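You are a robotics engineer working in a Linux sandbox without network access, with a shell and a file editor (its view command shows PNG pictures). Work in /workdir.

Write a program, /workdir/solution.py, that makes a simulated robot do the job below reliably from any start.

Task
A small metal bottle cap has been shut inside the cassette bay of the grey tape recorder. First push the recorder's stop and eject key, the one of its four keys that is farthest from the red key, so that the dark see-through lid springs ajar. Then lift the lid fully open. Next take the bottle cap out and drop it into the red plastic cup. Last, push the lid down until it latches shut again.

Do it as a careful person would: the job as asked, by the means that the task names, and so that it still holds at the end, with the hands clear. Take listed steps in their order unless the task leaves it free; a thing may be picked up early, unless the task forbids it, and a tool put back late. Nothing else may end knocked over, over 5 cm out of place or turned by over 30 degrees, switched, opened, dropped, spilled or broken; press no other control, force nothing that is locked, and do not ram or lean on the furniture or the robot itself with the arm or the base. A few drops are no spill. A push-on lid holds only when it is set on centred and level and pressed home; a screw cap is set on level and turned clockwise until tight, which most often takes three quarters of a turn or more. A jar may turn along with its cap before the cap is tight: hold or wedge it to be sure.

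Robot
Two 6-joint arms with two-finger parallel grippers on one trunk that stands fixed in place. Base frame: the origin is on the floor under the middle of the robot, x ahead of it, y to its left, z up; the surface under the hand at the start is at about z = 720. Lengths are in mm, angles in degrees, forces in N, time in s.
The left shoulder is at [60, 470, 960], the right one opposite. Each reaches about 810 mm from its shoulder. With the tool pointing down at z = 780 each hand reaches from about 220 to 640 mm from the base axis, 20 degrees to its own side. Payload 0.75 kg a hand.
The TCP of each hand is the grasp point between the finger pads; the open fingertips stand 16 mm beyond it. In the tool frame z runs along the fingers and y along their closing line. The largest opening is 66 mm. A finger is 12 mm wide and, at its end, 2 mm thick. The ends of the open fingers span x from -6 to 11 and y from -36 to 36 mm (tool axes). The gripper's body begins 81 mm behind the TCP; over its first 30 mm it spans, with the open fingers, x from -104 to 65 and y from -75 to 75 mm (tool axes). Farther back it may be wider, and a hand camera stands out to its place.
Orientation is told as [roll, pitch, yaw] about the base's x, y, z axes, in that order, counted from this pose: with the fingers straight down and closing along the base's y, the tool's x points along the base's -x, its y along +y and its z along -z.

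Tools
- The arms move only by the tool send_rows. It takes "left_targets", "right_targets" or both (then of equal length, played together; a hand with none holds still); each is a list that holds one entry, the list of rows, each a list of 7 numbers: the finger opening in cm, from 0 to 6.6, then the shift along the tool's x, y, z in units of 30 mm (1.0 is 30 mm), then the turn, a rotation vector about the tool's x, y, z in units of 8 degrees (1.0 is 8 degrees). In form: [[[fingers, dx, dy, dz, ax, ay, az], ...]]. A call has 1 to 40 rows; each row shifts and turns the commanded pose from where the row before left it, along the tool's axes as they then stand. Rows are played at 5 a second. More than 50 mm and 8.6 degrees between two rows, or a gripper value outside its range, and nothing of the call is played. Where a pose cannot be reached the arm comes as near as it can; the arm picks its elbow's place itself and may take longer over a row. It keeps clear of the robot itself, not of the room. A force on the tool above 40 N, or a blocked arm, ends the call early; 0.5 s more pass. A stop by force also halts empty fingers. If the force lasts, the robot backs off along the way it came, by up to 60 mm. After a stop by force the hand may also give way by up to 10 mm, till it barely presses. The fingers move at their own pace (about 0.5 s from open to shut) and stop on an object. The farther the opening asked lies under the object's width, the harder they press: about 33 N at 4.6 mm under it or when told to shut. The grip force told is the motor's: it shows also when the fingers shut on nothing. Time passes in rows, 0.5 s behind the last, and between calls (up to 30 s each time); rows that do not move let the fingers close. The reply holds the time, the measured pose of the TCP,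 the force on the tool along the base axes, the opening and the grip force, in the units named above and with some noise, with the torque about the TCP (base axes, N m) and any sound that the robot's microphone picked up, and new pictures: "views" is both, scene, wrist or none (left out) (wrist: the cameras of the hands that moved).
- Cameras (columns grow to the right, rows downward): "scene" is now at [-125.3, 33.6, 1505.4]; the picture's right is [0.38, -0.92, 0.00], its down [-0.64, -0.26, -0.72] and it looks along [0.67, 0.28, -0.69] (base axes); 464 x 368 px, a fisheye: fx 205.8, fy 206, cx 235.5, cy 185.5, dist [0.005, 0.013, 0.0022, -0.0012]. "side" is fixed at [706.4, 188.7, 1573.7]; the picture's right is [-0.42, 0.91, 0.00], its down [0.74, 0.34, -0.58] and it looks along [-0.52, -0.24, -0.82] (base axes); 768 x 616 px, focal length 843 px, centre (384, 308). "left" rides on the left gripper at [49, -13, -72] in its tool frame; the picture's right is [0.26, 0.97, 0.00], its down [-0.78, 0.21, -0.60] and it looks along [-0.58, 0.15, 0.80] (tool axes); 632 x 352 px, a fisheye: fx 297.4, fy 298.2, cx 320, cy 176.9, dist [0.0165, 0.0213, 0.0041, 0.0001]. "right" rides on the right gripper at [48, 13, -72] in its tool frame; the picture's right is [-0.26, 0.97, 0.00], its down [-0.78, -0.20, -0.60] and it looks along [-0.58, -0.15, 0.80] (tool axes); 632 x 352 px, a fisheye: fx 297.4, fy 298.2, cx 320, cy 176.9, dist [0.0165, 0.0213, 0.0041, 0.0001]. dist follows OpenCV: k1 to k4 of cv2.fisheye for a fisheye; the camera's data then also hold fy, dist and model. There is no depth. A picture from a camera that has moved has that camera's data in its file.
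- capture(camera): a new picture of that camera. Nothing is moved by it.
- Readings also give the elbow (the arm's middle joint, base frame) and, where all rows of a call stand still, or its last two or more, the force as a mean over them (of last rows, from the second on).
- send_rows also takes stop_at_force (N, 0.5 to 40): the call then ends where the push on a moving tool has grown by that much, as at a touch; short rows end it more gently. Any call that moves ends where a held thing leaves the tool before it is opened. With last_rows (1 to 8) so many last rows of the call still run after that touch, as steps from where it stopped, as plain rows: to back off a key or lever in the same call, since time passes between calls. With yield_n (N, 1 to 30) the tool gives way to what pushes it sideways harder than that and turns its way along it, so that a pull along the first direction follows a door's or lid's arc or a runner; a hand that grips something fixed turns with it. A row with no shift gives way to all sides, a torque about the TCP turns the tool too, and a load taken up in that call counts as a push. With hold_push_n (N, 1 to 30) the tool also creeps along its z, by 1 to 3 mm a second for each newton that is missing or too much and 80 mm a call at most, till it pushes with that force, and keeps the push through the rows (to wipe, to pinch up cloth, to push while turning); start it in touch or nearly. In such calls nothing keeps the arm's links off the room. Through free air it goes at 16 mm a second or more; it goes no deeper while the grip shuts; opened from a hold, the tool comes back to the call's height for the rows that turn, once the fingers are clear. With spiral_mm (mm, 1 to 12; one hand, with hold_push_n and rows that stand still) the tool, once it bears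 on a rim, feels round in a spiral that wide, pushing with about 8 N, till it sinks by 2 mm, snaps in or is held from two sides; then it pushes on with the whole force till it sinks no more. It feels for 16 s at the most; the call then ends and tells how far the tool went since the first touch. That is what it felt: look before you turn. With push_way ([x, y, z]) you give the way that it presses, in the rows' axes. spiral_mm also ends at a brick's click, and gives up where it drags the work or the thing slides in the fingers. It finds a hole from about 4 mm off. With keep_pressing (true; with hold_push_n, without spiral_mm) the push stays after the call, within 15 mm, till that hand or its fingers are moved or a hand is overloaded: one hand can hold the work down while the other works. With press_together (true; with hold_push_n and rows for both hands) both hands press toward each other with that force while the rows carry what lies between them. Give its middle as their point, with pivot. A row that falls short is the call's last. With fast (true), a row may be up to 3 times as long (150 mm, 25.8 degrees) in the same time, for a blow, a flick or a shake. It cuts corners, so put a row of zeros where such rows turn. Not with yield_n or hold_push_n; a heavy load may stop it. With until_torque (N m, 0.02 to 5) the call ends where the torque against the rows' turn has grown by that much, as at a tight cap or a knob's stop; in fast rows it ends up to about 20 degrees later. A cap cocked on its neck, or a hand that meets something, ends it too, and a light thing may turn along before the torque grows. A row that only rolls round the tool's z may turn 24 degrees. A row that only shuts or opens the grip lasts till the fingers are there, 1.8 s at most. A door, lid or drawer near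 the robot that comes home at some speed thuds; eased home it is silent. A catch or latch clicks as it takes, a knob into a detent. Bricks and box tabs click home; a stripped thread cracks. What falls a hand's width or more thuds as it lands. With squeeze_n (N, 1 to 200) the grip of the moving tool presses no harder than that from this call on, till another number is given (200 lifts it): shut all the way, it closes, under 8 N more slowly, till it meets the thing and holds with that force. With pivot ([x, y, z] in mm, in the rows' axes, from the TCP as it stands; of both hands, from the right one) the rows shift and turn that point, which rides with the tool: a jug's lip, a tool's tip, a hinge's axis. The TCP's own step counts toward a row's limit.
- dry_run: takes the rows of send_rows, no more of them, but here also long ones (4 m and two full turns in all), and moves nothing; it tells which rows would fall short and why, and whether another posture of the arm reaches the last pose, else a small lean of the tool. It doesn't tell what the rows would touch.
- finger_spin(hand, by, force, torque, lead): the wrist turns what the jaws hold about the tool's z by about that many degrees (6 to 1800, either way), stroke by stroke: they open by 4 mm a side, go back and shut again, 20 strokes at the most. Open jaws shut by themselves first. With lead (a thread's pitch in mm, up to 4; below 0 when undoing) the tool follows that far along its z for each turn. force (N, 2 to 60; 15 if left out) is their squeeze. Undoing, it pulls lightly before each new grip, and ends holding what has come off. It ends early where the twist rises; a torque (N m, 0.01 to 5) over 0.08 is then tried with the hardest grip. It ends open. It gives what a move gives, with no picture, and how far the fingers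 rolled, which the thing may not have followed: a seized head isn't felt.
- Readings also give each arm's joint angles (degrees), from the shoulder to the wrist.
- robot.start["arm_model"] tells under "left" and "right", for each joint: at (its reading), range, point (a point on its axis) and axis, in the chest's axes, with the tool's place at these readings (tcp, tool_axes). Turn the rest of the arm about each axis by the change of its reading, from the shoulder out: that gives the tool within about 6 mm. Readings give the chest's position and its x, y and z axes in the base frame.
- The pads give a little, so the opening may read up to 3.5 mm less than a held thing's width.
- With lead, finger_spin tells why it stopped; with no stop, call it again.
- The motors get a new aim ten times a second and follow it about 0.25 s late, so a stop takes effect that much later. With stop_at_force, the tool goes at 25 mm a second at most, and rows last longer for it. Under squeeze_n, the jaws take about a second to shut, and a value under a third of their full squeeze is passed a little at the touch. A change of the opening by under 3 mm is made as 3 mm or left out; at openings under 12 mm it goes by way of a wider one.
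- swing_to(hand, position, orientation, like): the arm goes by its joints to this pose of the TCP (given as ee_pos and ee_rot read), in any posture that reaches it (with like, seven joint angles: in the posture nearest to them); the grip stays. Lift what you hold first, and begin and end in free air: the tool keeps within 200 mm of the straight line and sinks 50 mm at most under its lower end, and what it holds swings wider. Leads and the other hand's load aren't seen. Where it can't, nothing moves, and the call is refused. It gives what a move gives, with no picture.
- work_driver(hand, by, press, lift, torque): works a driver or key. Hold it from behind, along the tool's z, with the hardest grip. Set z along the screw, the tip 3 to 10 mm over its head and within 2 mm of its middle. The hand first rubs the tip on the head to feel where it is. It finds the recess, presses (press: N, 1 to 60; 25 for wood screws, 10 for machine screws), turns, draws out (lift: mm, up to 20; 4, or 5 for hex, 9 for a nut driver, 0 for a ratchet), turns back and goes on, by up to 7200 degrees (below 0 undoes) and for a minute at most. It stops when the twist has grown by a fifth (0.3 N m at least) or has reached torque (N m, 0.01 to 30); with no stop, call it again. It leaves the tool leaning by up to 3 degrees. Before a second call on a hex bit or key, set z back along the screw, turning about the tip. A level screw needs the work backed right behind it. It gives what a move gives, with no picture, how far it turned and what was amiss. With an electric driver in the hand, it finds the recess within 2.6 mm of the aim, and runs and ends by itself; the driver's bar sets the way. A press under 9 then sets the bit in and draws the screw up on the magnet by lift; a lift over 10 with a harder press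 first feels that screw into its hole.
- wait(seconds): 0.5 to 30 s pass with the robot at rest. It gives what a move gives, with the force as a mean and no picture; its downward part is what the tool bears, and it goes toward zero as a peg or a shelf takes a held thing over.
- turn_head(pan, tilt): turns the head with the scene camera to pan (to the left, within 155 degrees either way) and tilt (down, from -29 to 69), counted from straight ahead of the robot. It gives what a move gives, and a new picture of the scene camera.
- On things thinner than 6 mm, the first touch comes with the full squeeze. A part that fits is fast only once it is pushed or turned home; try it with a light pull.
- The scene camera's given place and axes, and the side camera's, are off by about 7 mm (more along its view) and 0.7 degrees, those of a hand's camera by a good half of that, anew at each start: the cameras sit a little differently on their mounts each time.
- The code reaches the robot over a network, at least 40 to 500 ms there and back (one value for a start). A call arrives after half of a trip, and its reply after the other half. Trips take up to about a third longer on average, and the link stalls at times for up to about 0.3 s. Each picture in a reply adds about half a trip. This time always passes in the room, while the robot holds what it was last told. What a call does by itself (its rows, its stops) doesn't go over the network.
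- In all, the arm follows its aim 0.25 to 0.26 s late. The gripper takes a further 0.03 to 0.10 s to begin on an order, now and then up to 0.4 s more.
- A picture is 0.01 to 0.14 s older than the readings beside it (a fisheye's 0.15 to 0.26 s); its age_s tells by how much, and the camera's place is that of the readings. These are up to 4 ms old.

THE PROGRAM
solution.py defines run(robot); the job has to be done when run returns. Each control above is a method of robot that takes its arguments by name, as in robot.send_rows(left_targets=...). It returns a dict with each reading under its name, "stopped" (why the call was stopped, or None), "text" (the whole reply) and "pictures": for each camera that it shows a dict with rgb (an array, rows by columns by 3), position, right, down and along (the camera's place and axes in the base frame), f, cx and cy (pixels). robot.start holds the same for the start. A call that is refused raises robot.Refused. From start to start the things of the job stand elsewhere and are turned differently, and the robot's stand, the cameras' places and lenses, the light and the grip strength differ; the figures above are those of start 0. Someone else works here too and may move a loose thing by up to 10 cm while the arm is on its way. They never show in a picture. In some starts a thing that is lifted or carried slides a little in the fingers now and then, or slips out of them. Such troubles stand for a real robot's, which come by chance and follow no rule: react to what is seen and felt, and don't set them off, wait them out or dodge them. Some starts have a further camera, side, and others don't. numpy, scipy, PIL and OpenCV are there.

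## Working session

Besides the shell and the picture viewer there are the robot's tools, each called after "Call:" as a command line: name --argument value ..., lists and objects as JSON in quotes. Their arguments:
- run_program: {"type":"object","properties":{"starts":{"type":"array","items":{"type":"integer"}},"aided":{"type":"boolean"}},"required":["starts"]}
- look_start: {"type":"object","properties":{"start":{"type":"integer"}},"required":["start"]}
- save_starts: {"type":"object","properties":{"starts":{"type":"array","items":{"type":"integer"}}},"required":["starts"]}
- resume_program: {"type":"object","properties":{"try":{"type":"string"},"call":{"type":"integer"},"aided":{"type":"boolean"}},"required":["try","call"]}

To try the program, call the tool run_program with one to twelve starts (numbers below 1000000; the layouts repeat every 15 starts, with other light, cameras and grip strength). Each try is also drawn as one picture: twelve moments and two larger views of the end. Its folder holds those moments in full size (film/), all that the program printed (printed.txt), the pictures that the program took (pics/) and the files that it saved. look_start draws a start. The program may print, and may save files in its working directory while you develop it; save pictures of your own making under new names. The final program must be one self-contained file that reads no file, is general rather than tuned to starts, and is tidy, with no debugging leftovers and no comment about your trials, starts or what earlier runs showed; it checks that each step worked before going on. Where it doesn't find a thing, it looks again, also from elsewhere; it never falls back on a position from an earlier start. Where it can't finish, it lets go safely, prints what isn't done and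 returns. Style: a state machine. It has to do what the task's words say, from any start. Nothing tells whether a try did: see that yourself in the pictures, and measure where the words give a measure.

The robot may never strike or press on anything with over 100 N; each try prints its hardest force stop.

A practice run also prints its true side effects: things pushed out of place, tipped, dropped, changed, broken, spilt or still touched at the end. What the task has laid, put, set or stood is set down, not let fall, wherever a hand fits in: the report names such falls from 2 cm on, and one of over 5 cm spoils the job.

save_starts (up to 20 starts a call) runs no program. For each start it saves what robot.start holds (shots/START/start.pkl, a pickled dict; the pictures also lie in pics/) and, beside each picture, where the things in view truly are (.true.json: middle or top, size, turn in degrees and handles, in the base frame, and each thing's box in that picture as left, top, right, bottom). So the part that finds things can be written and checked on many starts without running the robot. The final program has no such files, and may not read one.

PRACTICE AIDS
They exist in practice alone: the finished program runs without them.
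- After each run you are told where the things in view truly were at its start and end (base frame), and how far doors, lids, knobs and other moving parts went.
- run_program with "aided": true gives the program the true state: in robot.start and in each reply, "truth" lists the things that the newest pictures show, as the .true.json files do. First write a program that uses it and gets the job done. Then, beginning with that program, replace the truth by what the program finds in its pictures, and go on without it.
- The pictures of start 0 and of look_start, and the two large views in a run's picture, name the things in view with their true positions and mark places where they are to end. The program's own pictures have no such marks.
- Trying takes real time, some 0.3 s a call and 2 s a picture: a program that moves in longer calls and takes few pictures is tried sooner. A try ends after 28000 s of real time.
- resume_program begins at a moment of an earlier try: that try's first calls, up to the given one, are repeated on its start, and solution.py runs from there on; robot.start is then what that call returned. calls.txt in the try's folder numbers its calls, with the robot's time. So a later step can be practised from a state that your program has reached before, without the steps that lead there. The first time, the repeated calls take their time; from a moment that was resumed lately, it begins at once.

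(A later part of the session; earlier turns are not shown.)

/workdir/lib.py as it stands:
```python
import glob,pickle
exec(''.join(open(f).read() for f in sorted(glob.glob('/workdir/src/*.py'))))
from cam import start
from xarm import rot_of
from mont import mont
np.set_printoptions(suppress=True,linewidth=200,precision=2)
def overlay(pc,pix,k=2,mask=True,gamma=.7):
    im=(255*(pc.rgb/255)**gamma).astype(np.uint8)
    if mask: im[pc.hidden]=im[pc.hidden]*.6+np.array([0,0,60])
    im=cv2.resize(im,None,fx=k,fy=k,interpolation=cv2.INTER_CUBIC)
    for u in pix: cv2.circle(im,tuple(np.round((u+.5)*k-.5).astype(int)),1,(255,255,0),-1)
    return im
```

Call:
run_program --starts '[3,8,9,10,11,12]' --aided true

```text
start 3: the program ran to its end; ended at 227 s after 99 calls; force stops 0; side effects: none; picture: runs/015_start3/film.png
truly, at the start (base frame, mm): tape stop and eject button middle [582.0, -79.0, 777.0], slid to -0.0 (shut 0.0, open 4.0); cassette lid middle [516.0, -130.0, 775.0], turned to -0.0 degrees (shut 0.0, open 100.0); plastic cup middle [435.0, 133.0, 770.0], turned -88.0 degrees; lid middle [370.0, 220.0, 930.0], turned 90.0 degrees; water bottle middle [370.0, 220.0, 826.0], turned 90.0 degrees; recorder plug middle [360.0, -10.0, 754.0], turned 90.0 degrees; tape recorder middle [490.0, -130.0, 746.0], turned 90.0 degrees; recorder cord middle [476.0, 2.0, 733.0]; tape play button middle [582.0, -147.0, 777.0], slid to -0.0 (shut 0.0, open 4.0); tape record button middle [582.0, -181.0, 777.0], slid to -0.0 (shut 0.0, open 4.0); tape rewind button middle [582.0, -113.0, 777.0], slid to -0.0 (shut 0.0, open 4.0); headphones middle [516.0, -385.0, 758.0], turned -90.0 degrees; flight case plug middle [360.0, -500.0, 754.0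], turned 90.0 degrees; record cleaning mat middle [650.0, 135.0, 721.0], turned 90.0 degrees
truly, at the end (base frame, mm): tape stop and eject button middle [582.0, -79.0, 777.0], slid to -0.0 (shut 0.0, open 4.0); cassette lid middle [461.0, -130.0, 820.0], turned to 100.0 degrees (shut 0.0, open 100.0); bottle cap middle [498.0, 149.0, 725.0], turned -85.0 degrees; plastic cup middle [435.0, 133.0, 770.0], turned -88.0 degrees; lid middle [370.0, 220.0, 930.0], turned 90.0 degrees; water bottle middle [370.0, 220.0, 826.0], turned 90.0 degrees; recorder plug middle [360.0, -10.0, 754.0], turned 90.0 degrees; recorder cord middle [475.0, 2.0, 733.0]; headphones middle [516.0, -385.0, 758.0], turned -90.0 degrees; flight case plug middle [360.0, -500.0, 754.0], turned 90.0 degrees; tape recorder middle [490.0, -130.0, 746.0], turned 90.0 degrees; record cleaning mat middle [650.0, 135.0, 721.0], turned 90.0 degrees; tape rewind button middle [582.0, -113.0, 777.0], slid to -0.0 (shut 0.0, open 4.0); tape record button middle [582.0, -181.0, 777.0], slid to -0.0 (shut 0.0, open 4.0)
truly, parts that move: tape stop and eject button slides from 0 (shut) to 4 (open) mm: -0 at the start, -0 to 4 on the way, -0 at the end; cassette lid turns from 0 (shut) to 100 (open) degrees: -0 at the start, -0 to 100 on the way, 100 at the end; tape play button slides from 0 (shut) to 4 (open) mm: -0 at the start, -0 to -0 on the way, -0 at the end; tape record button slides from 0 (shut) to 4 (open) mm: -0 at the start, -0 to -0 on the way, -0 at the end; tape rewind button slides from 0 (shut) to 4 (open) mm: -0 at the start, -0 to -0 on the way, -0 at the end
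                                                                                                                                                                                                                                                                                                                                                                                                                                                                                                                                                                                                                                                                                                                                                                                                                                                                                                                                                                                                                                                                                                                                                                                                                                                                                                                                                                                                                                                                                                                                                                                                                                                                                                                                                                                                                                                                                                                                                                                                                                                                                                                                                                                                                                                                                                  
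change_hands find_recorder find_cup press_key open_lid find_cap take_cap drop_cap back_off find_cup drop_cap back_off find_cup back_off find_recorder find_cup find_cap take_cap change_hands find_cap back_off find_cap back_off find_cap back_off find_cap back_off find_cap back_off find_cap

start 8: the program ran to its end; ended at 171 s after 72 calls; force stops 0; side effects: none; picture: runs/015_start8/film.png
truly, at the start (base frame, mm): tape stop and eject button middle [532.0, -79.0, 777.0], slid to -0.0 (shut 0.0, open 4.0); cassette lid middle [466.0, -130.0, 775.0], turned to -0.0 degrees (shut 0.0, open 100.0); plastic cup middle [331.0, 91.0, 770.0], turned -102.0 degrees; lid middle [320.0, 220.0, 930.0], turned 90.0 degrees; water bottle middle [320.0, 220.0, 826.0], turned 90.0 degrees; recorder plug middle [310.0, -10.0, 754.0], turned 90.0 degrees; recorder cord middle [426.0, 3.0, 733.0]; tape recorder middle [440.0, -130.0, 746.0], turned 90.0 degrees; tape rewind button middle [532.0, -113.0, 777.0], slid to -0.0 (shut 0.0, open 4.0); tape play button middle [532.0, -147.0, 777.0], slid to -0.0 (shut 0.0, open 4.0); tape record button middle [532.0, -181.0, 777.0], slid to -0.0 (shut 0.0, open 4.0); record cleaning mat middle [600.0, 135.0, 721.0], turned 90.0 degrees; headphones middle [466.0, -385.0, 758.0], turned -90.0 degrees
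truly, at the end (base frame, mm): tape stop and eject button middle [532.0, -79.0, 777.0], slid to -0.0 (shut 0.0, open 4.0); cassette lid middle [466.0, -130.0, 775.0], turned to -0.0 degrees (shut 0.0, open 100.0); plastic cup middle [331.0, 91.0, 770.0], turned -102.0 degrees; lid middle [320.0, 220.0, 930.0], turned 90.0 degrees; tape rewind button middle [532.0, -113.0, 777.0], slid to -0.0 (shut 0.0, open 4.0); tape play button middle [532.0, -147.0, 777.0], slid to -0.0 (shut 0.0, open 4.0); tape record button middle [532.0, -181.0, 777.0], slid to -0.0 (shut 0.0, open 4.0); tape recorder middle [440.0, -130.0, 746.0], turned 90.0 degrees; recorder plug middle [310.0, -10.0, 754.0], turned 90.0 degrees; recorder cord middle [426.0, 3.0, 733.0]; water bottle middle [320.0, 220.0, 826.0], turned 90.0 degrees; headphones middle [466.0, -385.0, 758.0], turned -90.0 degrees; cassette middle [690.0, -110.0, 725.0], turned 81.0 degrees; cassette middle [665.0, -250.0, 725.0], turned 107.0 degrees; record cleaning mat middle [600.0, 135.0, 721.0], turned 90.0 degrees; sponge middle [680.0, -400.0, 736.0]
truly, parts that move: tape stop and eject button slides from 0 (shut) to 4 (open) mm: -0 at the start, -0 to 3.7 on the way, -0 at the end; cassette lid turns from 0 (shut) to 100 (open) degrees: -0 at the start, -0 to 99.6 on the way, -0 at the end; tape rewind button slides from 0 (shut) to 4 (open) mm: -0 at the start, -0 to -0 on the way, -0 at the end; tape play button slides from 0 (shut) to 4 (open) mm: -0 at the start, -0 to -0 on the way, -0 at the end; tape record button slides from 0 (shut) to 4 (open) mm: -0 at the start, -0 to -0 on the way, -0 at the end
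                                                                                                                                                                                                                                                                                                                                                                                                                                                                                                                                                                                                                                                                                                                                                                                                                                                                                                                                                                                                                                                                                                                                                                                                                                                                                                                                                                                                                                                                                                                                                                                                                                                                                                                                                                                                                                                                                                                                                                                                                                                                                                                                                                                                                                                                                                                                                                                                                                                                                      
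change_hands find_recorder find_cup press_key open_lid find_cap take_cap drop_cap check_cup close_lid finish

start 9: the program ran to its end; ended at 230 s after 91 calls; force stops 0; side effects: none; picture: runs/015_start9/film.png
truly, at the start (base frame, mm): tape stop and eject button middle [532.0, -79.0, 777.0], slid to -0.0 (shut 0.0, open 4.0); cassette lid middle [466.0, -130.0, 775.0], turned to -0.0 degrees (shut 0.0, open 100.0); plastic cup middle [358.0, 113.0, 770.0], turned -39.0 degrees; lid middle [320.0, 220.0, 930.0], turned 90.0 degrees; water bottle middle [320.0, 220.0, 826.0], turned 90.0 degrees; recorder plug middle [310.0, -10.0, 754.0], turned 90.0 degrees; recorder cord middle [426.0, 3.0, 733.0]; tape recorder middle [440.0, -130.0, 746.0], turned 90.0 degrees; tape record button middle [532.0, -181.0, 777.0], slid to -0.0 (shut 0.0, open 4.0); tape play button middle [532.0, -147.0, 777.0], slid to -0.0 (shut 0.0, open 4.0); tape rewind button middle [532.0, -113.0, 777.0], slid to -0.0 (shut 0.0, open 4.0); headphones middle [466.0, -385.0, 758.0], turned -90.0 degrees
truly, at the end (base frame, mm): tape stop and eject button middle [534.0, -71.0, 777.0], slid to -0.0 (shut 0.0, open 4.0); cassette lid middle [470.0, -124.0, 775.0], turned to 0.5 degrees (shut 0.0, open 100.0); plastic cup middle [358.0, 113.0, 770.0], turned -39.0 degrees; lid middle [320.0, 220.0, 930.0], turned 90.0 degrees; tape rewind button middle [535.0, -105.0, 777.0], slid to -0.0 (shut 0.0, open 4.0); tape play button middle [536.0, -139.0, 777.0], slid to -0.0 (shut 0.0, open 4.0); tape record button middle [537.0, -173.0, 777.0], slid to -0.0 (shut 0.0, open 4.0); tape recorder middle [443.0, -125.0, 746.0], turned 91.0 degrees; recorder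 plug middle [310.0, -10.0, 754.0], turned 90.0 degrees; recorder cord middle [425.0, 6.0, 733.0]; water bottle middle [320.0, 220.0, 826.0], turned 90.0 degrees; headphones middle [466.0, -385.0, 758.0], turned -90.0 degrees; cassette middle [690.0, -110.0, 725.0], turned 81.0 degrees; cassette middle [665.0, -250.0, 725.0], turned 107.0 degrees; record cleaning mat middle [600.0, 135.0, 721.0], turned 90.0 degrees; sponge middle [680.0, -400.0, 736.0]
truly, parts that move: tape stop and eject button slides from 0 (shut) to 4 (open) mm: -0 at the start, -0 to 4 on the way, -0 at the end; cassette lid turns from 0 (shut) to 100 (open) degrees: -0 at the start, -0 to 100 on the way, 0.5 at the end; tape record button slides from 0 (shut) to 4 (open) mm: -0 at the start, -0 to -0 on the way, -0 at the end; tape play button slides from 0 (shut) to 4 (open) mm: -0 at the start, -0 to -0 on the way, -0 at the end; tape rewind button slides from 0 (shut) to 4 (open) mm: -0 at the start, -0 to -0 on the way, -0 at the end
                                                                                                                                                                                                                                                                                                                                                                                                                                                                                                                                                                                                                                                                                                                                                                                                                                                                                                                                                                                                                                                                                                                                                                                                                                                                                                                                                                                                                       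                                                                                                                                                                                                                                                                                                                                                                                                                                                                                                                                                                                                                                                                                                                                                                                                                                                                                                                                                                                                                      
change_hands find_recorder find_cup press_key open_lid find_cap take_cap back_off find_recorder find_cap take_cap drop_cap check_cup close_lid finish

start 10: the program ran to its end; ended at 169 s after 71 calls; force stops 0; side effects: none; picture: runs/015_start10/film.png
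truly, at the start (base frame, mm): tape stop and eject button middle [532.0, -79.0, 777.0], slid to -0.0 (shut 0.0, open 4.0); cassette lid middle [466.0, -130.0, 775.0], turned to -0.0 degrees (shut 0.0, open 100.0); plastic cup middle [370.0, 97.0, 770.0], turned 92.0 degrees; lid middle [320.0, 220.0, 930.0], turned 90.0 degrees; recorder plug middle [310.0, -10.0, 754.0], turned 90.0 degrees; water bottle middle [320.0, 220.0, 826.0], turned 90.0 degrees; recorder cord middle [426.0, 2.0, 733.0]; headphones middle [466.0, -385.0, 758.0], turned -90.0 degrees; tape record button middle [532.0, -181.0, 777.0], slid to -0.0 (shut 0.0, open 4.0); tape play button middle [532.0, -147.0, 777.0], slid to -0.0 (shut 0.0, open 4.0); tape recorder middle [440.0, -130.0, 746.0], turned 90.0 degrees; tape rewind button middle [532.0, -113.0, 777.0], slid to -0.0 (shut 0.0, open 4.0); flight case plug middle [310.0, -500.0, 754.0], turned 90.0 degrees; record cleaning mat middle [600.0, 135.0, 721.0], turned 90.0 degrees; cassette middle [665.0, -250.0, 725.0], turned 107.0 degrees; flight case cord middle [428.0, -567.0, 735.0]
truly, at the end (base frame, mm): tape stop and eject button middle [532.0, -79.0, 777.0], slid to -0.0 (shut 0.0, open 4.0); cassette lid middle [466.0, -130.0, 775.0], turned to -0.0 degrees (shut 0.0, open 100.0); plastic cup middle [370.0, 97.0, 770.0], turned 92.0 degrees; lid middle [320.0, 220.0, 930.0], turned 90.0 degrees; tape rewind button middle [532.0, -113.0, 777.0], slid to -0.0 (shut 0.0, open 4.0); tape play button middle [532.0, -147.0, 777.0], slid to -0.0 (shut 0.0, open 4.0); tape record button middle [532.0, -181.0, 777.0], slid to -0.0 (shut 0.0, open 4.0); tape recorder middle [440.0, -130.0, 746.0], turned 90.0 degrees; recorder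 plug middle [310.0, -10.0, 754.0], turned 90.0 degrees; recorder cord middle [425.0, 2.0, 733.0]; water bottle middle [320.0, 220.0, 826.0], turned 90.0 degrees; headphones middle [466.0, -385.0, 758.0], turned -90.0 degrees; cassette middle [690.0, -110.0, 725.0], turned 81.0 degrees; cassette middle [665.0, -250.0, 725.0], turned 107.0 degrees; record cleaning mat middle [600.0, 135.0, 721.0], turned 90.0 degrees; sponge middle [680.0, -400.0, 736.0]
truly, parts that move: tape stop and eject button slides from 0 (shut) to 4 (open) mm: -0 at the start, -0 to 4 on the way, -0 at the end; cassette lid turns from 0 (shut) to 100 (open) degrees: -0 at the start, -0 to 100 on the way, -0 at the end; tape record button slides from 0 (shut) to 4 (open) mm: -0 at the start, -0 to -0 on the way, -0 at the end; tape play button slides from 0 (shut) to 4 (open) mm: -0 at the start, -0 to -0 on the way, -0 at the end; tape rewind button slides from 0 (shut) to 4 (open) mm: -0 at the start, -0 to -0 on the way, -0 at the end
                                                                                                                                                                                                                                                                                                                                                                                                                                                                                                                                                                                                                                                                                                                                                                                                                                                                                                                                                                                                                                                                                                                                                                                                                                                                                                                                                                                                                        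                                                                                                                                                                                                                                                                                                                                                                                                                                                                                                                                                                                                                                                                                                                                                                                                                                                                                                                                                                                                                                                              
change_hands find_recorder find_cup press_key open_lid find_cap take_cap drop_cap check_cup close_lid finish

start 11: the program ran to its end; ended at 664 s after 278 calls; force stops 0; side effects: none; picture: runs/015_start11/film.png
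truly, at the start (base frame, mm): tape stop and eject button middle [532.0, -129.0, 777.0], slid to -0.0 (shut 0.0, open 4.0); cassette lid middle [466.0, -180.0, 775.0], turned to -0.0 degrees (shut 0.0, open 100.0); plastic cup middle [397.0, 71.0, 770.0], turned -7.0 degrees; lid middle [320.0, 170.0, 930.0], turned 90.0 degrees; water bottle middle [320.0, 170.0, 826.0], turned 90.0 degrees; recorder plug middle [310.0, -60.0, 754.0], turned 90.0 degrees; recorder cord middle [426.0, -48.0, 733.0]; tape recorder middle [440.0, -180.0, 746.0], turned 90.0 degrees; headphones middle [466.0, -435.0, 758.0], turned -90.0 degrees; tape rewind button middle [532.0, -163.0, 777.0], slid to -0.0 (shut 0.0, open 4.0); tape record button middle [532.0, -231.0, 777.0], slid to -0.0 (shut 0.0, open 4.0); tape play button middle [532.0, -197.0, 777.0], slid to -0.0 (shut 0.0, open 4.0); record cleaning mat middle [600.0, 85.0, 721.0], turned 90.0 degrees; flight case plug middle [310.0, -550.0, 754.0], turned 90.0 degrees
truly, at the end (base frame, mm): tape stop and eject button middle [532.0, -129.0, 777.0], slid to -0.0 (shut 0.0, open 4.0); cassette lid middle [411.0, -180.0, 820.0], turned to 100.0 degrees (shut 0.0, open 100.0); bottle cap middle [412.0, -79.0, 723.0], turned -162.0 degrees; plastic cup middle [397.0, 71.0, 770.0], turned -7.0 degrees; recorder plug middle [310.0, -59.0, 754.0], turned 90.0 degrees; recorder cord middle [426.0, -47.0, 733.0]; lid middle [320.0, 170.0, 930.0], turned 90.0 degrees; tape recorder middle [440.0, -180.0, 746.0], turned 90.0 degrees; tape rewind button middle [532.0, -163.0, 777.0], slid to -0.0 (shut 0.0, open 4.0); tape play button middle [532.0, -197.0, 777.0], slid to -0.0 (shut 0.0, open 4.0); tape record button middle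 [532.0, -231.0, 777.0], slid to -0.0 (shut 0.0, open 4.0); water bottle middle [320.0, 170.0, 826.0], turned 90.0 degrees; record cleaning mat middle [600.0, 85.0, 721.0], turned 90.0 degrees; cassette middle [690.0, -160.0, 725.0], turned 81.0 degrees; headphones middle [466.0, -435.0, 758.0], turned -90.0 degrees; cassette middle [665.0, -300.0, 725.0], turned 107.0 degrees
truly, parts that move: tape stop and eject button slides from 0 (shut) to 4 (open) mm: -0 at the start, -0 to 3.6 on the way, -0 at the end; cassette lid turns from 0 (shut) to 100 (open) degrees: -0 at the start, -0 to 100 on the way, 100 at the end; tape rewind button slides from 0 (shut) to 4 (open) mm: -0 at the start, -0 to -0 on the way, -0 at the end; tape record button slides from 0 (shut) to 4 (open) mm: -0 at the start, -0 to -0 on the way, -0 at the end; tape play button slides from 0 (shut) to 4 (open) mm: -0 at the start, -0 to -0 on the way, -0 at the end
                                                                                                                                                                                                                                                                                                                                                                                                                                                                                                                                                                                                                                                                                                                                                                                                                                                                                                                                                                                                                                                                                                                                                                                                                                                                                                                                                                                                                                                                                                   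                                                                                                                                                                                                                                                                                                                                                                                                                                                                                                                                                                                                                                                                                                      
change_hands find_recorder find_cup press_key open_lid find_cap take_cap drop_cap back_off find_recorder find_cap take_cap back_off find_recorder find_cap take_cap back_off find_recorder find_cap take_cap back_off find_recorder find_cap take_cap back_off find_recorder find_cap take_cap back_off find_recorder find_cap take_cap back_off find_recorder find_cap take_cap back_off

start 12: the program ran to its end; ended at 224 s after 85 calls; force stops 0; side effects: none; picture: runs/015_start12/film.png
truly, at the start (base frame, mm): tape stop and eject button middle [582.0, -129.0, 777.0], slid to -0.0 (shut 0.0, open 4.0); cassette lid middle [516.0, -180.0, 775.0], turned to -0.0 degrees (shut 0.0, open 100.0); plastic cup middle [421.0, 73.0, 770.0], turned -133.0 degrees; lid middle [370.0, 170.0, 930.0], turned 90.0 degrees; water bottle middle [370.0, 170.0, 826.0], turned 90.0 degrees; recorder plug middle [360.0, -60.0, 754.0], turned 90.0 degrees; recorder cord middle [476.0, -48.0, 733.0]; headphones middle [516.0, -435.0, 758.0], turned -90.0 degrees; tape recorder middle [490.0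, -180.0, 746.0], turned 90.0 degrees; tape rewind button middle [582.0, -163.0, 777.0], slid to -0.0 (shut 0.0, open 4.0); tape record button middle [582.0, -231.0, 777.0], slid to -0.0 (shut 0.0, open 4.0); flight case plug middle [360.0, -550.0, 754.0], turned 90.0 degrees; tape play button middle [582.0, -197.0, 777.0], slid to -0.0 (shut 0.0, open 4.0); record cleaning mat middle [650.0, 85.0, 721.0], turned 90.0 degrees
truly, at the end (base frame, mm): tape stop and eject button middle [582.0, -129.0, 777.0], slid to -0.0 (shut 0.0, open 4.0); cassette lid middle [516.0, -180.0, 775.0], turned to -0.0 degrees (shut 0.0, open 100.0); plastic cup middle [421.0, 73.0, 770.0], turned -133.0 degrees; tape rewind button middle [582.0, -163.0, 777.0], slid to -0.0 (shut 0.0, open 4.0); tape play button middle [582.0, -197.0, 777.0], slid to -0.0 (shut 0.0, open 4.0); tape record button middle [582.0, -231.0, 777.0], slid to -0.0 (shut 0.0, open 4.0); tape recorder middle [490.0, -180.0, 746.0], turned 90.0 degrees; lid middle [370.0, 170.0, 930.0], turned 90.0 degrees; recorder plug middle [360.0, -60.0, 754.0], turned 90.0 degrees; recorder cord middle [476.0, -48.0, 733.0]; headphones middle [516.0, -435.0, 758.0], turned -90.0 degrees; water bottle middle [370.0, 170.0, 826.0], turned 90.0 degrees; cassette middle [740.0, -160.0, 725.0], turned 81.0 degrees; cassette middle [715.0, -300.0, 725.0], turned 107.0 degrees; record cleaning mat middle [650.0, 85.0, 721.0], turned 90.0 degrees; sponge middle [730.0, -450.0, 736.0]
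truly, parts that move: tape stop and eject button slides from 0 (shut) to 4 (open) mm: -0 at the start, -0 to 4 on the way, -0 at the end; cassette lid turns from 0 (shut) to 100 (open) degrees: -0 at the start, -0 to 100 on the way, -0 at the end; tape rewind button slides from 0 (shut) to 4 (open) mm: -0 at the start, -0 to -0 on the way, -0 at the end; tape record button slides from 0 (shut) to 4 (open) mm: -0 at the start, -0 to -0 on the way, -0 at the end; tape play button slides from 0 (shut) to 4 (open) mm: -0 at the start, -0 to -0 on the way, -0 at the end
                                                                                                                                                                                                                                                                                                                                                                                                                                                                                                                                                                                                                                                                                                                                                                                                                                                                                                                                                                                                                                                                                                                                                                                                                                                                                                                                                                                                                                                                                                                                                                                                                                                                                                                                                                                                                                                                                                  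                                                                                                                                                                                                                                                                                                                                                                                                                                                                                                                                                                           
change_hands find_recorder find_cup press_key open_lid open_lid find_cap take_cap drop_cap check_cup close_lid finish
```

```bash
cd /workdir && cat > from.sh <<'EOF'
# usage: from.sh run state nlines
awk -v s="== $2" '$0==s{f=1} f' runs/$1/printed.txt | head -${3:-40} | cut -c1-230
EOF
sh from.sh 015_start3 take_cap 100; echo; echo ------; sh from.sh 015_start9 take_cap 50
```

```text
== take_cap
  plan_grasp [18.1 -4.  -9.2] (np.float64(1.2395976207586608), (40, 125)) 8.6s
  #40 t101 r move [ 513.1 -136.9  903.4] err [ 0.2 -1.3  2.1] w 42.2   
  #41 t104 r move [ 513.1 -136.9  821.2] err [ 0.2 -1.   0.3] w 42.2   
  #42 look  LID 100.0 cap [508, -130, 757] cup [435, 133, 770] der [490, -130, 746]
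     fit True [ 493.  -133.6  770.4    0.7  100.4    5.6   -7.2   -4.     0.5   -1.7    1.2] n 276 q 0.65
  #43 t106 r move [ 508.9 -132.3  797.5] err [-2.7 -0.7 -4.7] w 42.2   
  #44 look  LID 100.0 cap [508, -130, 757] cup [435, 133, 770] der [490, -130, 746]
     fit True [ 493.  -133.6  770.4    0.7  100.3    5.2   -7.5   -4.8    0.7   -1.9    1. ] n 266 q 0.53
  #45 t109 r move [ 509.6 -134.1  786.1] err [-0.3  0.3  0.3] w 42.2   
  #46 look  LID 100.0 cap [508, -130, 757] cup [435, 133, 770] der [490, -130, 746]
     fit True [ 493.1 -133.6  770.4    0.6  100.3    4.8   -7.    -4.5    0.6   -1.9    1.1] n 255 q 0.50
  #47 t111 r move [ 507.7 -129.6  776.1] err [-1.3 -0.9 -2. ] w 42.2   
  #48 look  LID 100.0 cap [508, -130, 757] cup [435, 133, 770] der [490, -130, 746]
     fit True [ 493.1 -133.7  770.4    0.5  100.3    4.8   -6.    -5.1    0.7   -1.5    1.4] n 175 q 0.55
  #49 t114 r move [ 506.5 -128.5  768.6] err [ 1.6 -0.6  4.5] w 42.6   
  #50 grip (0,) {'squeeze': 6} w 27.7 F 4.5 moved [0.1 0.4 0. ] 
  #51 t119 r move [ 506.4 -128.5  790.1] err [-0.7 -0.4 -0.4] w 27.7   
  #52 t121 r move [ 506.5 -128.5  903.8] err [-1.4  0.1 -0.1] w 27.7   
== drop_cap
  plan_release [440.3 143.3 718.3] [369.5 206.7 718.3] [ 50.   58.2 218.2] 0.1s
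  #53 t127 r move [429.  138.9 903.7] err [-1.7  0.2 -3.5] w 27.4   
  #54 look  LID 100.0 cap [437, 151, 904] cup [435, 133, 770] der [490, -130, 746]
drop_cap: Retry('the cup is not where it was')
== back_off
  #55 t130 r move [416.8 122.1 983.5] err [-2.4  0.5 -1.9] w 27.4   
== find_cup
  #57 t134 r move [ 349.5  -91.2 1106.6] err [ 0.8  1.8 -1. ] w 27.4   
  #58 look  LID 100.0 cap [361, -79, 1105] cup [435, 133, 770] der [490, -130, 746]
     fit True [ 493.1 -133.6  770.4    0.8  100.3    1.9   -3.3   -0.7    0.    -1.8    1.8] n 408 q 0.61
== drop_cap
  plan_release [442.  146.  718.4] [369.  209.  718.4] [ 50.   58.2 218.2] 0.0s
  #59 t138 r move [433.6 138.8 899.3] err [ 1.6 -0.3  2.8] w 27.4   
  #60 look  LID 100.0 cap [445, 151, 906] cup [435, 133, 770] der [490, -130, 746]
drop_cap: Retry('the cup is not where it was')
== back_off
  #61 t141 r move [424.6 121.5 979. ] err [-1.4  0.3 -2.3] w 27.4   
== find_cup
  #63 t145 r move [ 352.4  -93.9 1102.1] err [-0.8  0.4 -2.1] w 4.6 thud stopped in row 12 (right hand): the held thing left the tool; the commanded pose is now the measured one SHORT
find_cup: Retry('the cap has left the fingers')
== back_off
  #64 grip (30,) {} w 30.0 F 0.1 moved [0.2 0.4 0.2] 
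  #65 t149 r move [ 351.8  -93.1 1110.2] err [ 2.5  3.2 -6.7] w 30.0   
== find_recorder
  #67 t158 r move [ 378.1 -126.7 1026.7] err [-0.4  0.3  1. ] w 66.1   
  #68 look  LID 100.0 cap [498, 149, 725] cup [435, 133, 770] der [490, -130, 746]
     fit True [ 498.9 -133.5  771.6    0.1  100.3    0.8   -0.1    0.4    0.    -1.2    1.7] n 589 q 0.65
  #69 t163 r move [ 428.1 -143.6  977.1] err [ 1.7 -1.4 -0.4] w 66.1   
  #70 look  LID 100.0 cap [498, 149, 725] cup [435, 133, 770] der [490, -130, 746]
     fit True [ 498.8 -133.2  771.5    0.2  101.2    1.6   -0.7    0.4    0.1   -1.2    1.6] n 462 q 0.63
== find_cup
  #71 t173 r move [ 352.7  -96.5 1102.3] err [-0.9  0.3 -2.7] w 66.1   
  #72 look  LID 100.0 cap [498, 149, 725] cup [435, 133, 770] der [490, -130, 746]
     fit True [ 498.8 -133.1  771.5    0.4  101.2    3.5   -1.2   -1.1   -0.1   -2.6    1.2] n 440 q 0.63
== find_cap
  #73 t180 r move [ 516.2 -160.8  918.1] err [-0.   0.3  1.5] w 66.1   
  #74 look  LID 100.0 cap [498, 149, 725] cup [435, 133, 770] der [490, -130, 746]
     fit True [ 498.7 -132.7  771.5    0.7  100.1    8.6   -5.9    0.7    0.1   -1.7    1.8] n 294 q 0.67
  #75 t188 r move [ 339.2  -98.1 1101.9] err [ 0.5  0.4 -1. ] w 66.1   
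  #76 look  LID 100.0 cap [498, 149, 725] cup [435, 133, 770] der [490, -130, 746]
     fit True [ 498.7 -132.3  771.5    1.1   99.9    7.8   -3.1    0.4   -0.1   -1.7    2.4] n 385 q 0.62
  #77 t191 r move [ 346.5  -94.1 1102.2] err [-0.6 -0.9  1.7] w 66.1   
  #78 look  LID 100.0 cap [498, 149, 725] cup [435, 133, 770] der [490, -130, 746]
     fit True [ 498.7 -132.3  771.5    1.1   99.8    8.    -2.6    0.7   -0.2   -1.6    2.4] n 411 q 0.61
  #79 t193 r move [ 425.9  -44.3 1101.9] err [ 0.  -1.1  0.6] w 66.1   
  #80 look  LID 100.0 cap [498, 149, 725] cup [435, 133, 770] der [490, -130, 746]
     fit True [ 498.7 -132.4  771.5    1.1   99.8    7.6   -3.     2.2   -0.    -1.6    2.1] n 301 q 0.68
== take_cap
== change_hands
  #81 t206 r move [ 322.4 -327.  1103.8] err [ 0.6  0.7 -1.3] w 66.1   
  #83 grip (66,) {} w 66.1 F 0.0 moved [ 0.4 -0.6 -0.4] 
  #84 look  LID 100.0 cap [498, 149, 725] cup [435, 133, 770] der [490, -130, 746]
== find_cap
find_cap: OutOfReach()
== back_off
  #85 grip (66,) {} w 66.1 F 0.1 moved [ 0.2 -0.3  0.2] 
  #86 t212 l move [ 379.4  132.  1050.6] err [ 0.3  0.7 -3.7] w 66.1   
== find_cap
find_cap: OutOfReach()
== back_off
  #88 grip (66,) {} w 66.1 F 0.1 moved [-0.1  0.2 -0.6] 
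  #89 t215 l move [ 379.4  132.9 1054.5] err [ 0.5  0.8 -3.4] w 66.1   
== find_cap
find_cap: OutOfReach()
== back_off
  #91 grip (66,) {} w 66.1 F 0.1 moved [ 0.   0.  -0.4] 
  #92 t219 l move [ 380.1  133.6 1059. ] err [ 0.6  0.4 -3.8] w 66.1   
== find_cap
find_cap: OutOfReach()
== back_off
  #94 grip (66,) {} w 66.1 F 0.2 moved [-0.1  0.1 -0.4] 
  #95 t222 l move [ 380.8  134.2 1062.5] err [ 0.2  1.1 -2.8] w 66.1   
== find_cap
find_cap: OutOfReach()
== back_off
  #97 grip (66,) {} w 66.1 F 0.1 moved [-0.1  0.  -0.4] 
  #98 t226 l move [ 374.3  142.3 1067.7] err [ 0.1 -0.2 -3.7] w 66.1   
== find_cap
find_cap: OutOfReach()
giving up

------
== take_cap
  plan_grasp [ 17.3   0.1 -18.8] (np.float64(-0.6447097707880622), (20, 145)) 3.7s
  #40 t106 r move [ 460.9 -130.5  907.9] err [ 0.7 -0.9 -0.6] w 42.2   
  #41 t108 r move [ 460.9 -130.5  816.1] err [-0.8 -0.6  0.4] w 42.2   
  #42 look  LID 100.0 cap [457, -129, 757] cup [358, 113, 770] der [439, -130, 746]
     fit True [ 430.2 -136.5  771.5    0.9  100.9   -7.9   -7.1   -5.7   -1.7   -2.8   -0. ] n 214 q 0.63
  #43 t111 r move [ 457.4 -131.6  802.1] err [ 0.5  0.1 -1. ] w 42.2   
  #44 look  LID 100.0 cap [457, -129, 757] cup [358, 113, 770] der [439, -130, 746]
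     fit True [ 430.2 -136.5  771.5    0.8  100.8   -7.5   -7.3   -5.9   -1.4   -2.6   -0. ] n 176 q 0.61
  #45 t114 r move [ 457.8 -131.8  790.2] err [ 0.4 -0.2 -0.5] w 42.2   
  #46 look  LID 100.0 cap [457, -129, 757] cup [358, 113, 770] der [439, -130, 746]
     fit True [ 430.2 -136.5  771.5    0.8  100.7   -7.1   -7.1   -6.    -1.2   -2.6    0.1] n 164 q 0.64
  #47 t116 r move [ 457.4 -131.6  782.7] err [-0.1 -0.6 -1. ] w 42.2   
  #48 look  LID 100.0 cap [457, -129, 757] cup [358, 113, 770] der [439, -130, 746]
     fit True [ 430.2 -136.5  771.5    0.7  100.6   -7.3   -6.9   -6.2   -1.1   -2.5    0.3] n 149 q 0.62
  #49 t119 r move [ 456.9 -131.   773.9] err [-0.6  0.5  3.3] w 42.0   
  #50 grip (0,) {'squeeze': 6} w 0.0 F 2.7 moved [ 1.5  1.8 -0.1] 
take_cap: Retry('the fingers missed the cap')
== back_off
  #51 grip (30,) {} w 29.2 F 0.2 moved [-1.3 -1.7  0.1] 
  #52 t131 r move [ 433.7 -149.9  985.7] err [0.4 0.1 2. ] w 30.0   
== find_recorder
  #54 t138 r move [ 387.3 -123.1 1032.2] err [-0.1 -0.6  0.1] w 65.9   
  #55 look  LID 100.0 cap [476, -132, 757] cup [358, 113, 770] der [443, -125, 746]
     fit True [ 449.4 -130.2  772.7    3.6  100.6   -1.3   -1.2   -0.7   -1.    -3.5    0.9] n 517 q 0.67
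  #56 t143 r move [ 381.5 -143.4  979.4] err [-1.1  0.6  0.9] w 65.9   
  #57 look  LID 100.0 cap [476, -132, 757] cup [358, 113, 770] der [443, -125, 746]
     fit True [ 449.2 -130.   772.6    3.3  101.2   -0.7   -2.2   -0.2   -1.    -3.6    0.9] n 483 q 0.70
== find_cap
  #58 t151 r move [ 472.3 -155.6  918.3] err [ 1.6  0.3 -1.3] w 65.9   
  #59 look  LID 100.0 cap [476, -132, 757] cup [358, 113, 770] der [443, -125, 746]
     fit True [ 449.1 -129.7  772.6    3.6  101.1    4.1   -4.7   -0.4   -1.8   -3.2    1.1] n 270 q 0.72
== take_cap
  plan_grasp [ 31.8  -7.6 -18.7] (np.float64(2.934732916010785), (15, -175)) 4.5s
  #60 t161 r move [ 478.1 -131.1  907.7] err [-0.1 -1.5 -1. ] w 43.0   
  #61 t164 r move [ 478.1 -131.1  816. ] err [-1.1 -0.1 -0.3] w 43.0   
  #62 look  LID 100.0 cap [476, -132, 757] cup [358, 113, 770] der [443, -125, 746]
     fit True [ 449.1 -129.7  772.6    3.7  100.9    8.7    1.1   -3.7   -1.9   -3.2    1.8] n 116 q 0.70
  #63 t166 r move [ 474.6 -136.5  802.2] err [1.6 1.4 3.9] w 43.0   
  #64 look  LID 100.0 cap [476, -132, 757] cup [358, 113, 770] der [443, -125, 746]
     fit True [ 449.1 -129.6  772.6    3.7  101.     8.6    0.3   -3.9   -1.7   -3.3    1.8] n 116 q 0.70
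  #65 t169 r move [ 473.8 -135.8  787.5] err [-2.  -1.9 -5.9] w 43.0   
  #66 look  LID 100.0 cap [476, -132, 757] cup [358, 113, 770] der [443, -125, 746]
     fit True [ 449.1 -129.6  772.6    3.7  101.     8.9   -0.5   -4.4   -1.4   -3.1    1.7] n 113 q 0.59
  #67 t172 r move [ 474.  -135.2  781.9] err [1.  0.4 0.5] w 43.0   
  #68 look  LID 100.0 cap [476, -132, 757] cup [358, 113, 770] der [443, -125, 746]
     fit True [ 449.1 -129.6  772.6    3.7  101.     9.    -0.5   -4.3   -1.1   -3.2    1.6] n 113 q 0.61
  #69 t174 r move [ 472.7 -135.3  772.4] err [1.6 0.5 3.3] w 42.8   
  #70 grip (0,) {'squeeze': 6} w 29.6 F 3.6 moved [-0.2  2.3  0.3] 
  #71 t179 r move [ 472.7 -135.3  793.9] err [1.2 0.8 3.6] w 29.0   
```

```bash
cd /workdir && sh from.sh 015_start11 take_cap 75; echo; echo ------; sh from.sh 015_start12 open_lid 50; grep -h filling runs/015*/printed.txt
```

```text
== take_cap
  plan_grasp [ 17.6  -0.4 -17.7] (np.float64(-0.48708210117020984), (20, 145)) 6.9s
  #40 t100 r move [ 460.9 -178.8  906.6] err [-0.6 -0.2 -1.3] w 42.0   
  #41 t102 r move [ 460.9 -178.7  816. ] err [-0.1  0.4 -0.3] w 42.0   
  #42 look  LID 100.0 cap [458, -180, 757] cup [397, 71, 770] der [440, -180, 746]
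     fit True [ 437.1 -182.9  772.6    1.5  100.7   -0.8   -5.3   -2.4   -1.1   -1.4    1.6] n 248 q 0.65
  #43 t104 r move [ 457.8 -179.5  800.7] err [-0.5 -0.7 -2.1] w 42.0   
  #44 look  LID 100.0 cap [458, -180, 757] cup [397, 71, 770] der [440, -180, 746]
     fit True [ 437.1 -182.9  772.6    1.5  100.6   -0.6   -5.4   -2.7   -1.1   -1.4    1.7] n 226 q 0.65
  #45 t107 r move [ 458.4 -180.4  789.4] err [0.5 0.3 1.6] w 42.0   
  #46 look  LID 100.0 cap [458, -180, 757] cup [397, 71, 770] der [440, -180, 746]
     fit True [ 437.1 -182.9  772.6    1.5  100.6   -0.7   -5.6   -2.5   -1.    -1.4    1.8] n 221 q 0.67
  #47 t109 r move [ 458.5 -180.   781.5] err [0.9 1.3 0.3] w 42.0   
  #48 look  LID 100.0 cap [458, -180, 757] cup [397, 71, 770] der [440, -180, 746]
     fit True [ 437.1 -182.9  772.6    1.5  100.6   -0.6   -5.5   -2.8   -1.    -1.5    1.8] n 214 q 0.65
  #49 t111 r move [ 458.2 -180.   774. ] err [0.4 0.7 1.2] w 41.9   
  #50 t113 r move [ 458.2 -180.   771.5] err [0.6 0.8 3.5] w 41.8   
  #51 grip (0,) {'squeeze': 6} w 29.2 F 6.7 moved [0.6 0.1 0.1] 
  #52 t117 r move [ 458.2 -180.   795.5] err [ 0.8 -1.2  1.8] w 29.2   
  #53 t120 r move [ 458.2 -180.   905.1] err [ 0.1 -1.7  1.2] w 29.2   
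== drop_cap
  plan_release [378.   66.5 720.4] [296.1 155.2 720.4] [ 35.   59.3 219.3] 0.1s
  #54 t124 r move [373.9  64.1 906.3] err [ 46.1 -72.2 -14.1] w 0.2 thud stopped in row 15 (right hand): the held thing left the tool; the commanded pose is now the measured one SHORT
drop_cap: Retry('the cap has left the fingers')
== back_off
  #55 grip (30,) {} w 30.4 F 0.0 moved [ 0.4 -0.4  0. ] 
  #56 t128 r move [420.4  -8.5 983.4] err [ -0.1   0.4 -15.1] w 30.4   
== find_recorder
  #58 t137 r move [ 380.6 -124.5 1028.8] err [-0.6 -0.6  0.4] w 66.0   
  #59 look  LID 100.0 cap [417, -75, 723] cup [397, 71, 770] der [440, -180, 746]
     fit True [ 448.  -181.2  771.8    1.2  100.6    0.5    1.     0.2   -1.2   -1.7    1.3] n 592 q 0.67
  #60 t142 r move [ 377.7 -193.7  977.6] err [1.2 1.7 0.2] w 66.0   
  #61 look  LID 100.0 cap [417, -75, 723] cup [397, 71, 770] der [440, -180, 746]
     fit True [ 447.6 -181.2  771.7    0.7  100.1    1.3   -0.5   -0.    -1.1   -1.9    1.2] n 475 q 0.65
== find_cap
  #62 t149 r move [ 467.4 -209.6  917.2] err [-0.5  0.3 -2. ] w 66.0   
  #63 look  LID 100.0 cup [397, 71, 770] der [440, -180, 746]
     fit True [ 447.7 -180.9  771.7    1.   101.     5.7   -4.5   -0.1   -1.7   -1.9    0.9] n 298 q 0.73
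  #64 t157 r move [ 408.1  -16.3 1102.8] err [ 1.   0.6 -0.1] w 66.0   
  #65 look  LID 100.0 cup [397, 71, 770] der [440, -180, 746]
     fit True [ 447.7 -180.9  771.7    0.9  101.     4.6   -2.5    1.5    0.3   -1.3    0.9] n 105 q 0.69
  #66 t160 r move [ 349.7  -94.7 1101.3] err [ 0.2 -1.1  0.8] w 66.0   
  #67 look  LID 100.0 cap [417, -75, 723] cup [397, 71, 770] der [440, -180, 746]
     fit True [ 447.6 -181.1  771.7    0.6  101.     3.7   -3.8    1.3    0.3   -2.     0.3] n 305 q 0.72
  #68 t162 r move [ 430.2  -43.1 1101.5] err [-1.4 -0.7 -0.5] w 66.0   
  #69 look  LID 100.0 cap [417, -75, 723] cup [397, 71, 770] der [440, -180, 746]
     fit True [ 447.5 -181.2  771.7    0.5  101.     4.6   -4.     3.8    0.5   -1.7    0.3] n 152 q 0.71
  #70 t165 r move [ 291.5   35.7 1099. ] err [0.6 0.9 0.3] w 66.0   
  #71 look  LID 100.0 cup [397, 71, 770] der [440, -180, 746]
     fit True [ 447.5 -181.2  771.7    0.4  101.     3.5   -3.7    3.4    0.5   -1.4    0.8] n 161 q 0.78
  #72 t168 r move [ 370.3   41.4 1099. ] err [-1.3  1.7 -0.1] w 66.0   
  #73 look  LID 100.0 cup [397, 71, 770] der [440, -180, 746]
     fit False [ 447.5 -181.2  771.7    0.4  101.     3.5   -3.7    3.4    0.5   -1.4    0.8] n 21 q 0.71
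  #74 t172 r move [ 528.9 -151.4 1099.4] err [-0.4  0.6 -0.8] w 66.0   
  #75 look  LID 100.0 cap [417, -75, 723] cup [397, 71, 770] der [440, -180, 746]
     fit True [ 447.4 -181.4  771.7    0.2  100.6    4.2    0.6    7.4   -0.7   -1.9   -0.2] n 297 q 0.68
== take_cap
  plan_grasp [-22.6 105.7 -52.8] (np.float64(0.7762716494632285), (40, -45)) 3.6s
  #77 t187 r move [414.4 -71.9 897.6] err [-0.5  0.5 -1. ] w 42.1   
  #78 t190 r move [414.4 -71.9 771.8] err [-0.9 -0.4 -0.5] w 42.1   
  #79 look  LID 100.0 cap [417, -75, 723] cup [397, 71, 770] der [440, -180, 746]
     fit True [ 447.4 -181.3  771.7    0.3  100.3    5.7    2.8   -2.5   -1.1   -1.7    0.2] n 257 q 0.57
  #80 t192 r move [414.9 -80.2 761.7] err [0.9 0.5 3.4] w 42.1   
  #81 look  LID 100.0 cap [417, -75, 723] cup [397, 71, 770] der [440, -180, 746]
     fit True [ 447.4 -181.4  771.7    0.2  100.2    5.4    2.8   -2.5   -1.3   -1.6    0.2] n 238 q 0.58
  #82 t195 r move [415.1 -80.4 748.5] err [ 1.6  1.  -0.6] w 42.1   
  #83 look  LID 100.0 cap [417, -75, 723] cup [397, 71, 770] der [440, -180, 746]
     fit True [ 447.4 -181.4  771.7    0.2  100.1    5.2    3.    -1.3   -1.    -1.1    0.1] n 218 q 0.65
  #84 t197 r move [414.9 -80.3 741.8] err [ 1.8 -0.2  2.2] w 41.8   
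  #85 look  LID 100.0 cap [417, -75, 723] cup [397, 71, 770] der [440, -180, 746]
     fit True [ 447.4 -181.4  771.7    0.2  100.1    5.7    2.6   -2.    -1.6   -1.6    0.1] n 258 q 0.71
  #86 t200 r move [415.7 -81.1 734.1] err [1.8 1.9 7.2] w 42.1   
  #87 grip (0,) {'squeeze': 6} w 31.0 F 4.5 moved [-2.7 -2.  -2.9] 
  #88 t209 r move [415.7 -81.1 755.6] err [-2.6 -2.8  1.6] w 3.1   
take_cap: Retry('the cap has left the fingers')

------
== open_lid
  #24 t61 r move [ 523.3 -174.5  915.4] err [-0.   0.9  0.2] w 62.4   
  #25 t63 r move [ 543.3 -174.5  865.4] err [-0.1 -0.9  0.8] w 62.4   
  #26 look  LID 12.2 cup [421, 73, 770] der [490, -180, 746]
     fit True [ 493.2 -171.4  770.6    0.6    9.9   -0.8    4.5   -2.6   -2.4    0.5    2.6] n 247 q 0.64
  #27 t67 r move [ 547.  -175.4  839.3] err [ 0.6 -1.2 -0.7] w 62.4   
  #28 look  LID 12.2 cup [421, 73, 770] der [490, -180, 746]
     fit True [ 493.2 -171.4  770.6    0.6   10.3   -1.3    4.6   -2.5   -2.6    0.2    2.7] n 201 q 0.60
  #29 t70 r move [ 550.  -175.5  823.9] err [0.9 1.8 0.6] w 62.4   
  #30 look  LID 12.2 cup [421, 73, 770] der [490, -180, 746]
     fit True [ 493.2 -171.4  770.6    0.6   10.5   -1.4    4.7   -2.6   -2.4    0.1    2.5] n 180 q 0.56
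  #31 t73 r move [ 552.2 -175.6  812.5] err [-0.3  0.3 -0.4] w 62.4   
  #32 grip (0,) {'squeeze': 8} w 40.0 F 9.9 moved [2.4 0.3 0.1] 
  #33 t82 r move [ 436.1 -176.8  864.6] err [-0.1  1.7 -0.3] w 40.3   
  #34 grip (62.0,) {} w 62.1 F 0.0 moved [-0.2 -1.1 -0.4] 
  #35 t87 r move [ 415.9 -177.   916.8] err [-0.1 -0.2 -2.9] w 62.1   
  #36 t95 r move [ 515.7 -205.   918.6] err [-0.6 -0.3  2.7] w 62.1   
  #37 look  LID 95.3 cap [508, -180, 757] cup [421, 73, 770] der [490, -180, 746]
     fit True [ 493.2 -171.5  770.6    0.3   95.4    2.3    0.9   -0.6   -1.1    0.9    2.8] n 303 q 0.64
== open_lid
  #38 t106 r move [ 368.9 -173.   910.9] err [ 0.6  1.6 -1.1] w 62.1   
  #39 t108 r move [ 388.9 -173.   860.9] err [-1.   1.4  1.2] w 62.1   
  #40 look  LID 95.3 cap [508, -180, 757] cup [421, 73, 770] der [490, -180, 746]
     fit True [ 493.2 -171.4  770.6    0.5   95.2    5.5    1.7    0.8   -2.7   -3.4    1.6] n 135 q 0.61
  #41 t111 r move [ 412.9 -173.8  862.2] err [-0.6 -1.8 -2.1] w 62.1   
  #42 look  LID 95.3 cap [508, -180, 757] cup [421, 73, 770] der [490, -180, 746]
     fit True [ 493.2 -171.5  770.6    0.5   95.1    5.8    1.8   -0.2   -2.9   -3.7    1.5] n 121 q 0.56
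  #43 t114 r move [ 428.7 -173.8  864.8] err [ 0.9 -0.2  2.1] w 62.1   
  #44 look  LID 95.3 cup [421, 73, 770] der [490, -180, 746]
     fit True [ 493.2 -171.4  770.6    0.6   95.1    5.7    1.9    0.1   -3.    -3.6    1.3] n 92 q 0.53
  #45 t117 r move [ 440.9 -173.9  865.5] err [0.8 0.6 2.2] w 62.1   
  #46 grip (0,) {'squeeze': 8} w 40.0 F 9.6 moved [ 2.2 -0.5  0.1] 
  #47 t126 r move [ 428.9 -174.   862. ] err [ 3.1 -0.7  2. ] w 40.0   
  #48 grip (62.0,) {} w 62.1 F 0.1 moved [-2.5  1.2 -2.3] 
  #49 t131 r move [ 408.7 -174.2  914.2] err [ 0.5 -0.1 -4.4] w 62.1   
  #50 t139 r move [ 508.5 -202.3  916. ] err [-0.1 -2.5  0.7] w 62.1   
  #51 look  LID 99.4 cap [508, -180, 757] cup [421, 73, 770] der [490, -180, 746]
     fit True [ 493.2 -171.3  770.6    0.7  100.     1.8    0.4    0.2   -1.     0.6    3.1] n 319 q 0.63
== find_cap
  #52 t143 r move [ 512.6 -200.6  915.9] err [0.8 0.5 0.7] w 65.9   
  #53 look  LID 99.4 cap [508, -180, 757] cup [421, 73, 770] der [490, -180, 746]
     fit True [ 493.2 -171.3  770.6    0.8   99.9    1.8    0.4   -0.4   -1.1    0.7    3.1] n 306 q 0.65
== take_cap
  plan_grasp [ 17.8   0.  -17.6] (np.float64(-0.8762148130839698), (20, 145)) 5.2s
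  #54 t152 r move [ 510.5 -173.5  905.7] err [ 0.2 -0.3  1.2] w 41.9   
  #55 t155 r move [ 510.5 -173.5  815.1] err [ 0.7  0.7 -0.2] w 41.9   
  #56 look  LID 99.4 cap [508, -180, 757] cup [421, 73, 770] der [490, -180, 746]
     fit True [ 493.2 -171.3  770.6    1.    99.7    7.     1.4   -0.2   -0.4    1.4    3.6] n 254 q 0.64
  #57 t158 r move [ 507.4 -175.7  798.8] err [ 0.7 -0.9 -0.5] w 41.9   
  #58 look  LID 99.4 cap [508, -180, 757] cup [421, 73, 770] der [490, -180, 746]
  cup filling 0.70 [388.9  81.8 717.9]
  cup filling 0.77 [419.9  84.6 718.6]
  cup filling 0.70 [324.1  92.6 720.8]
  cup filling 0.71 [372.9 100.5 720.6]
```

```bash
cd /workdir && python3 show.py 015_start3 39,42,48,54,58,60 1 2 && cp v/a.png v/b.png && python3 show.py 015_start9 42,46,48,59 1 2
```

```text
(no output)
```

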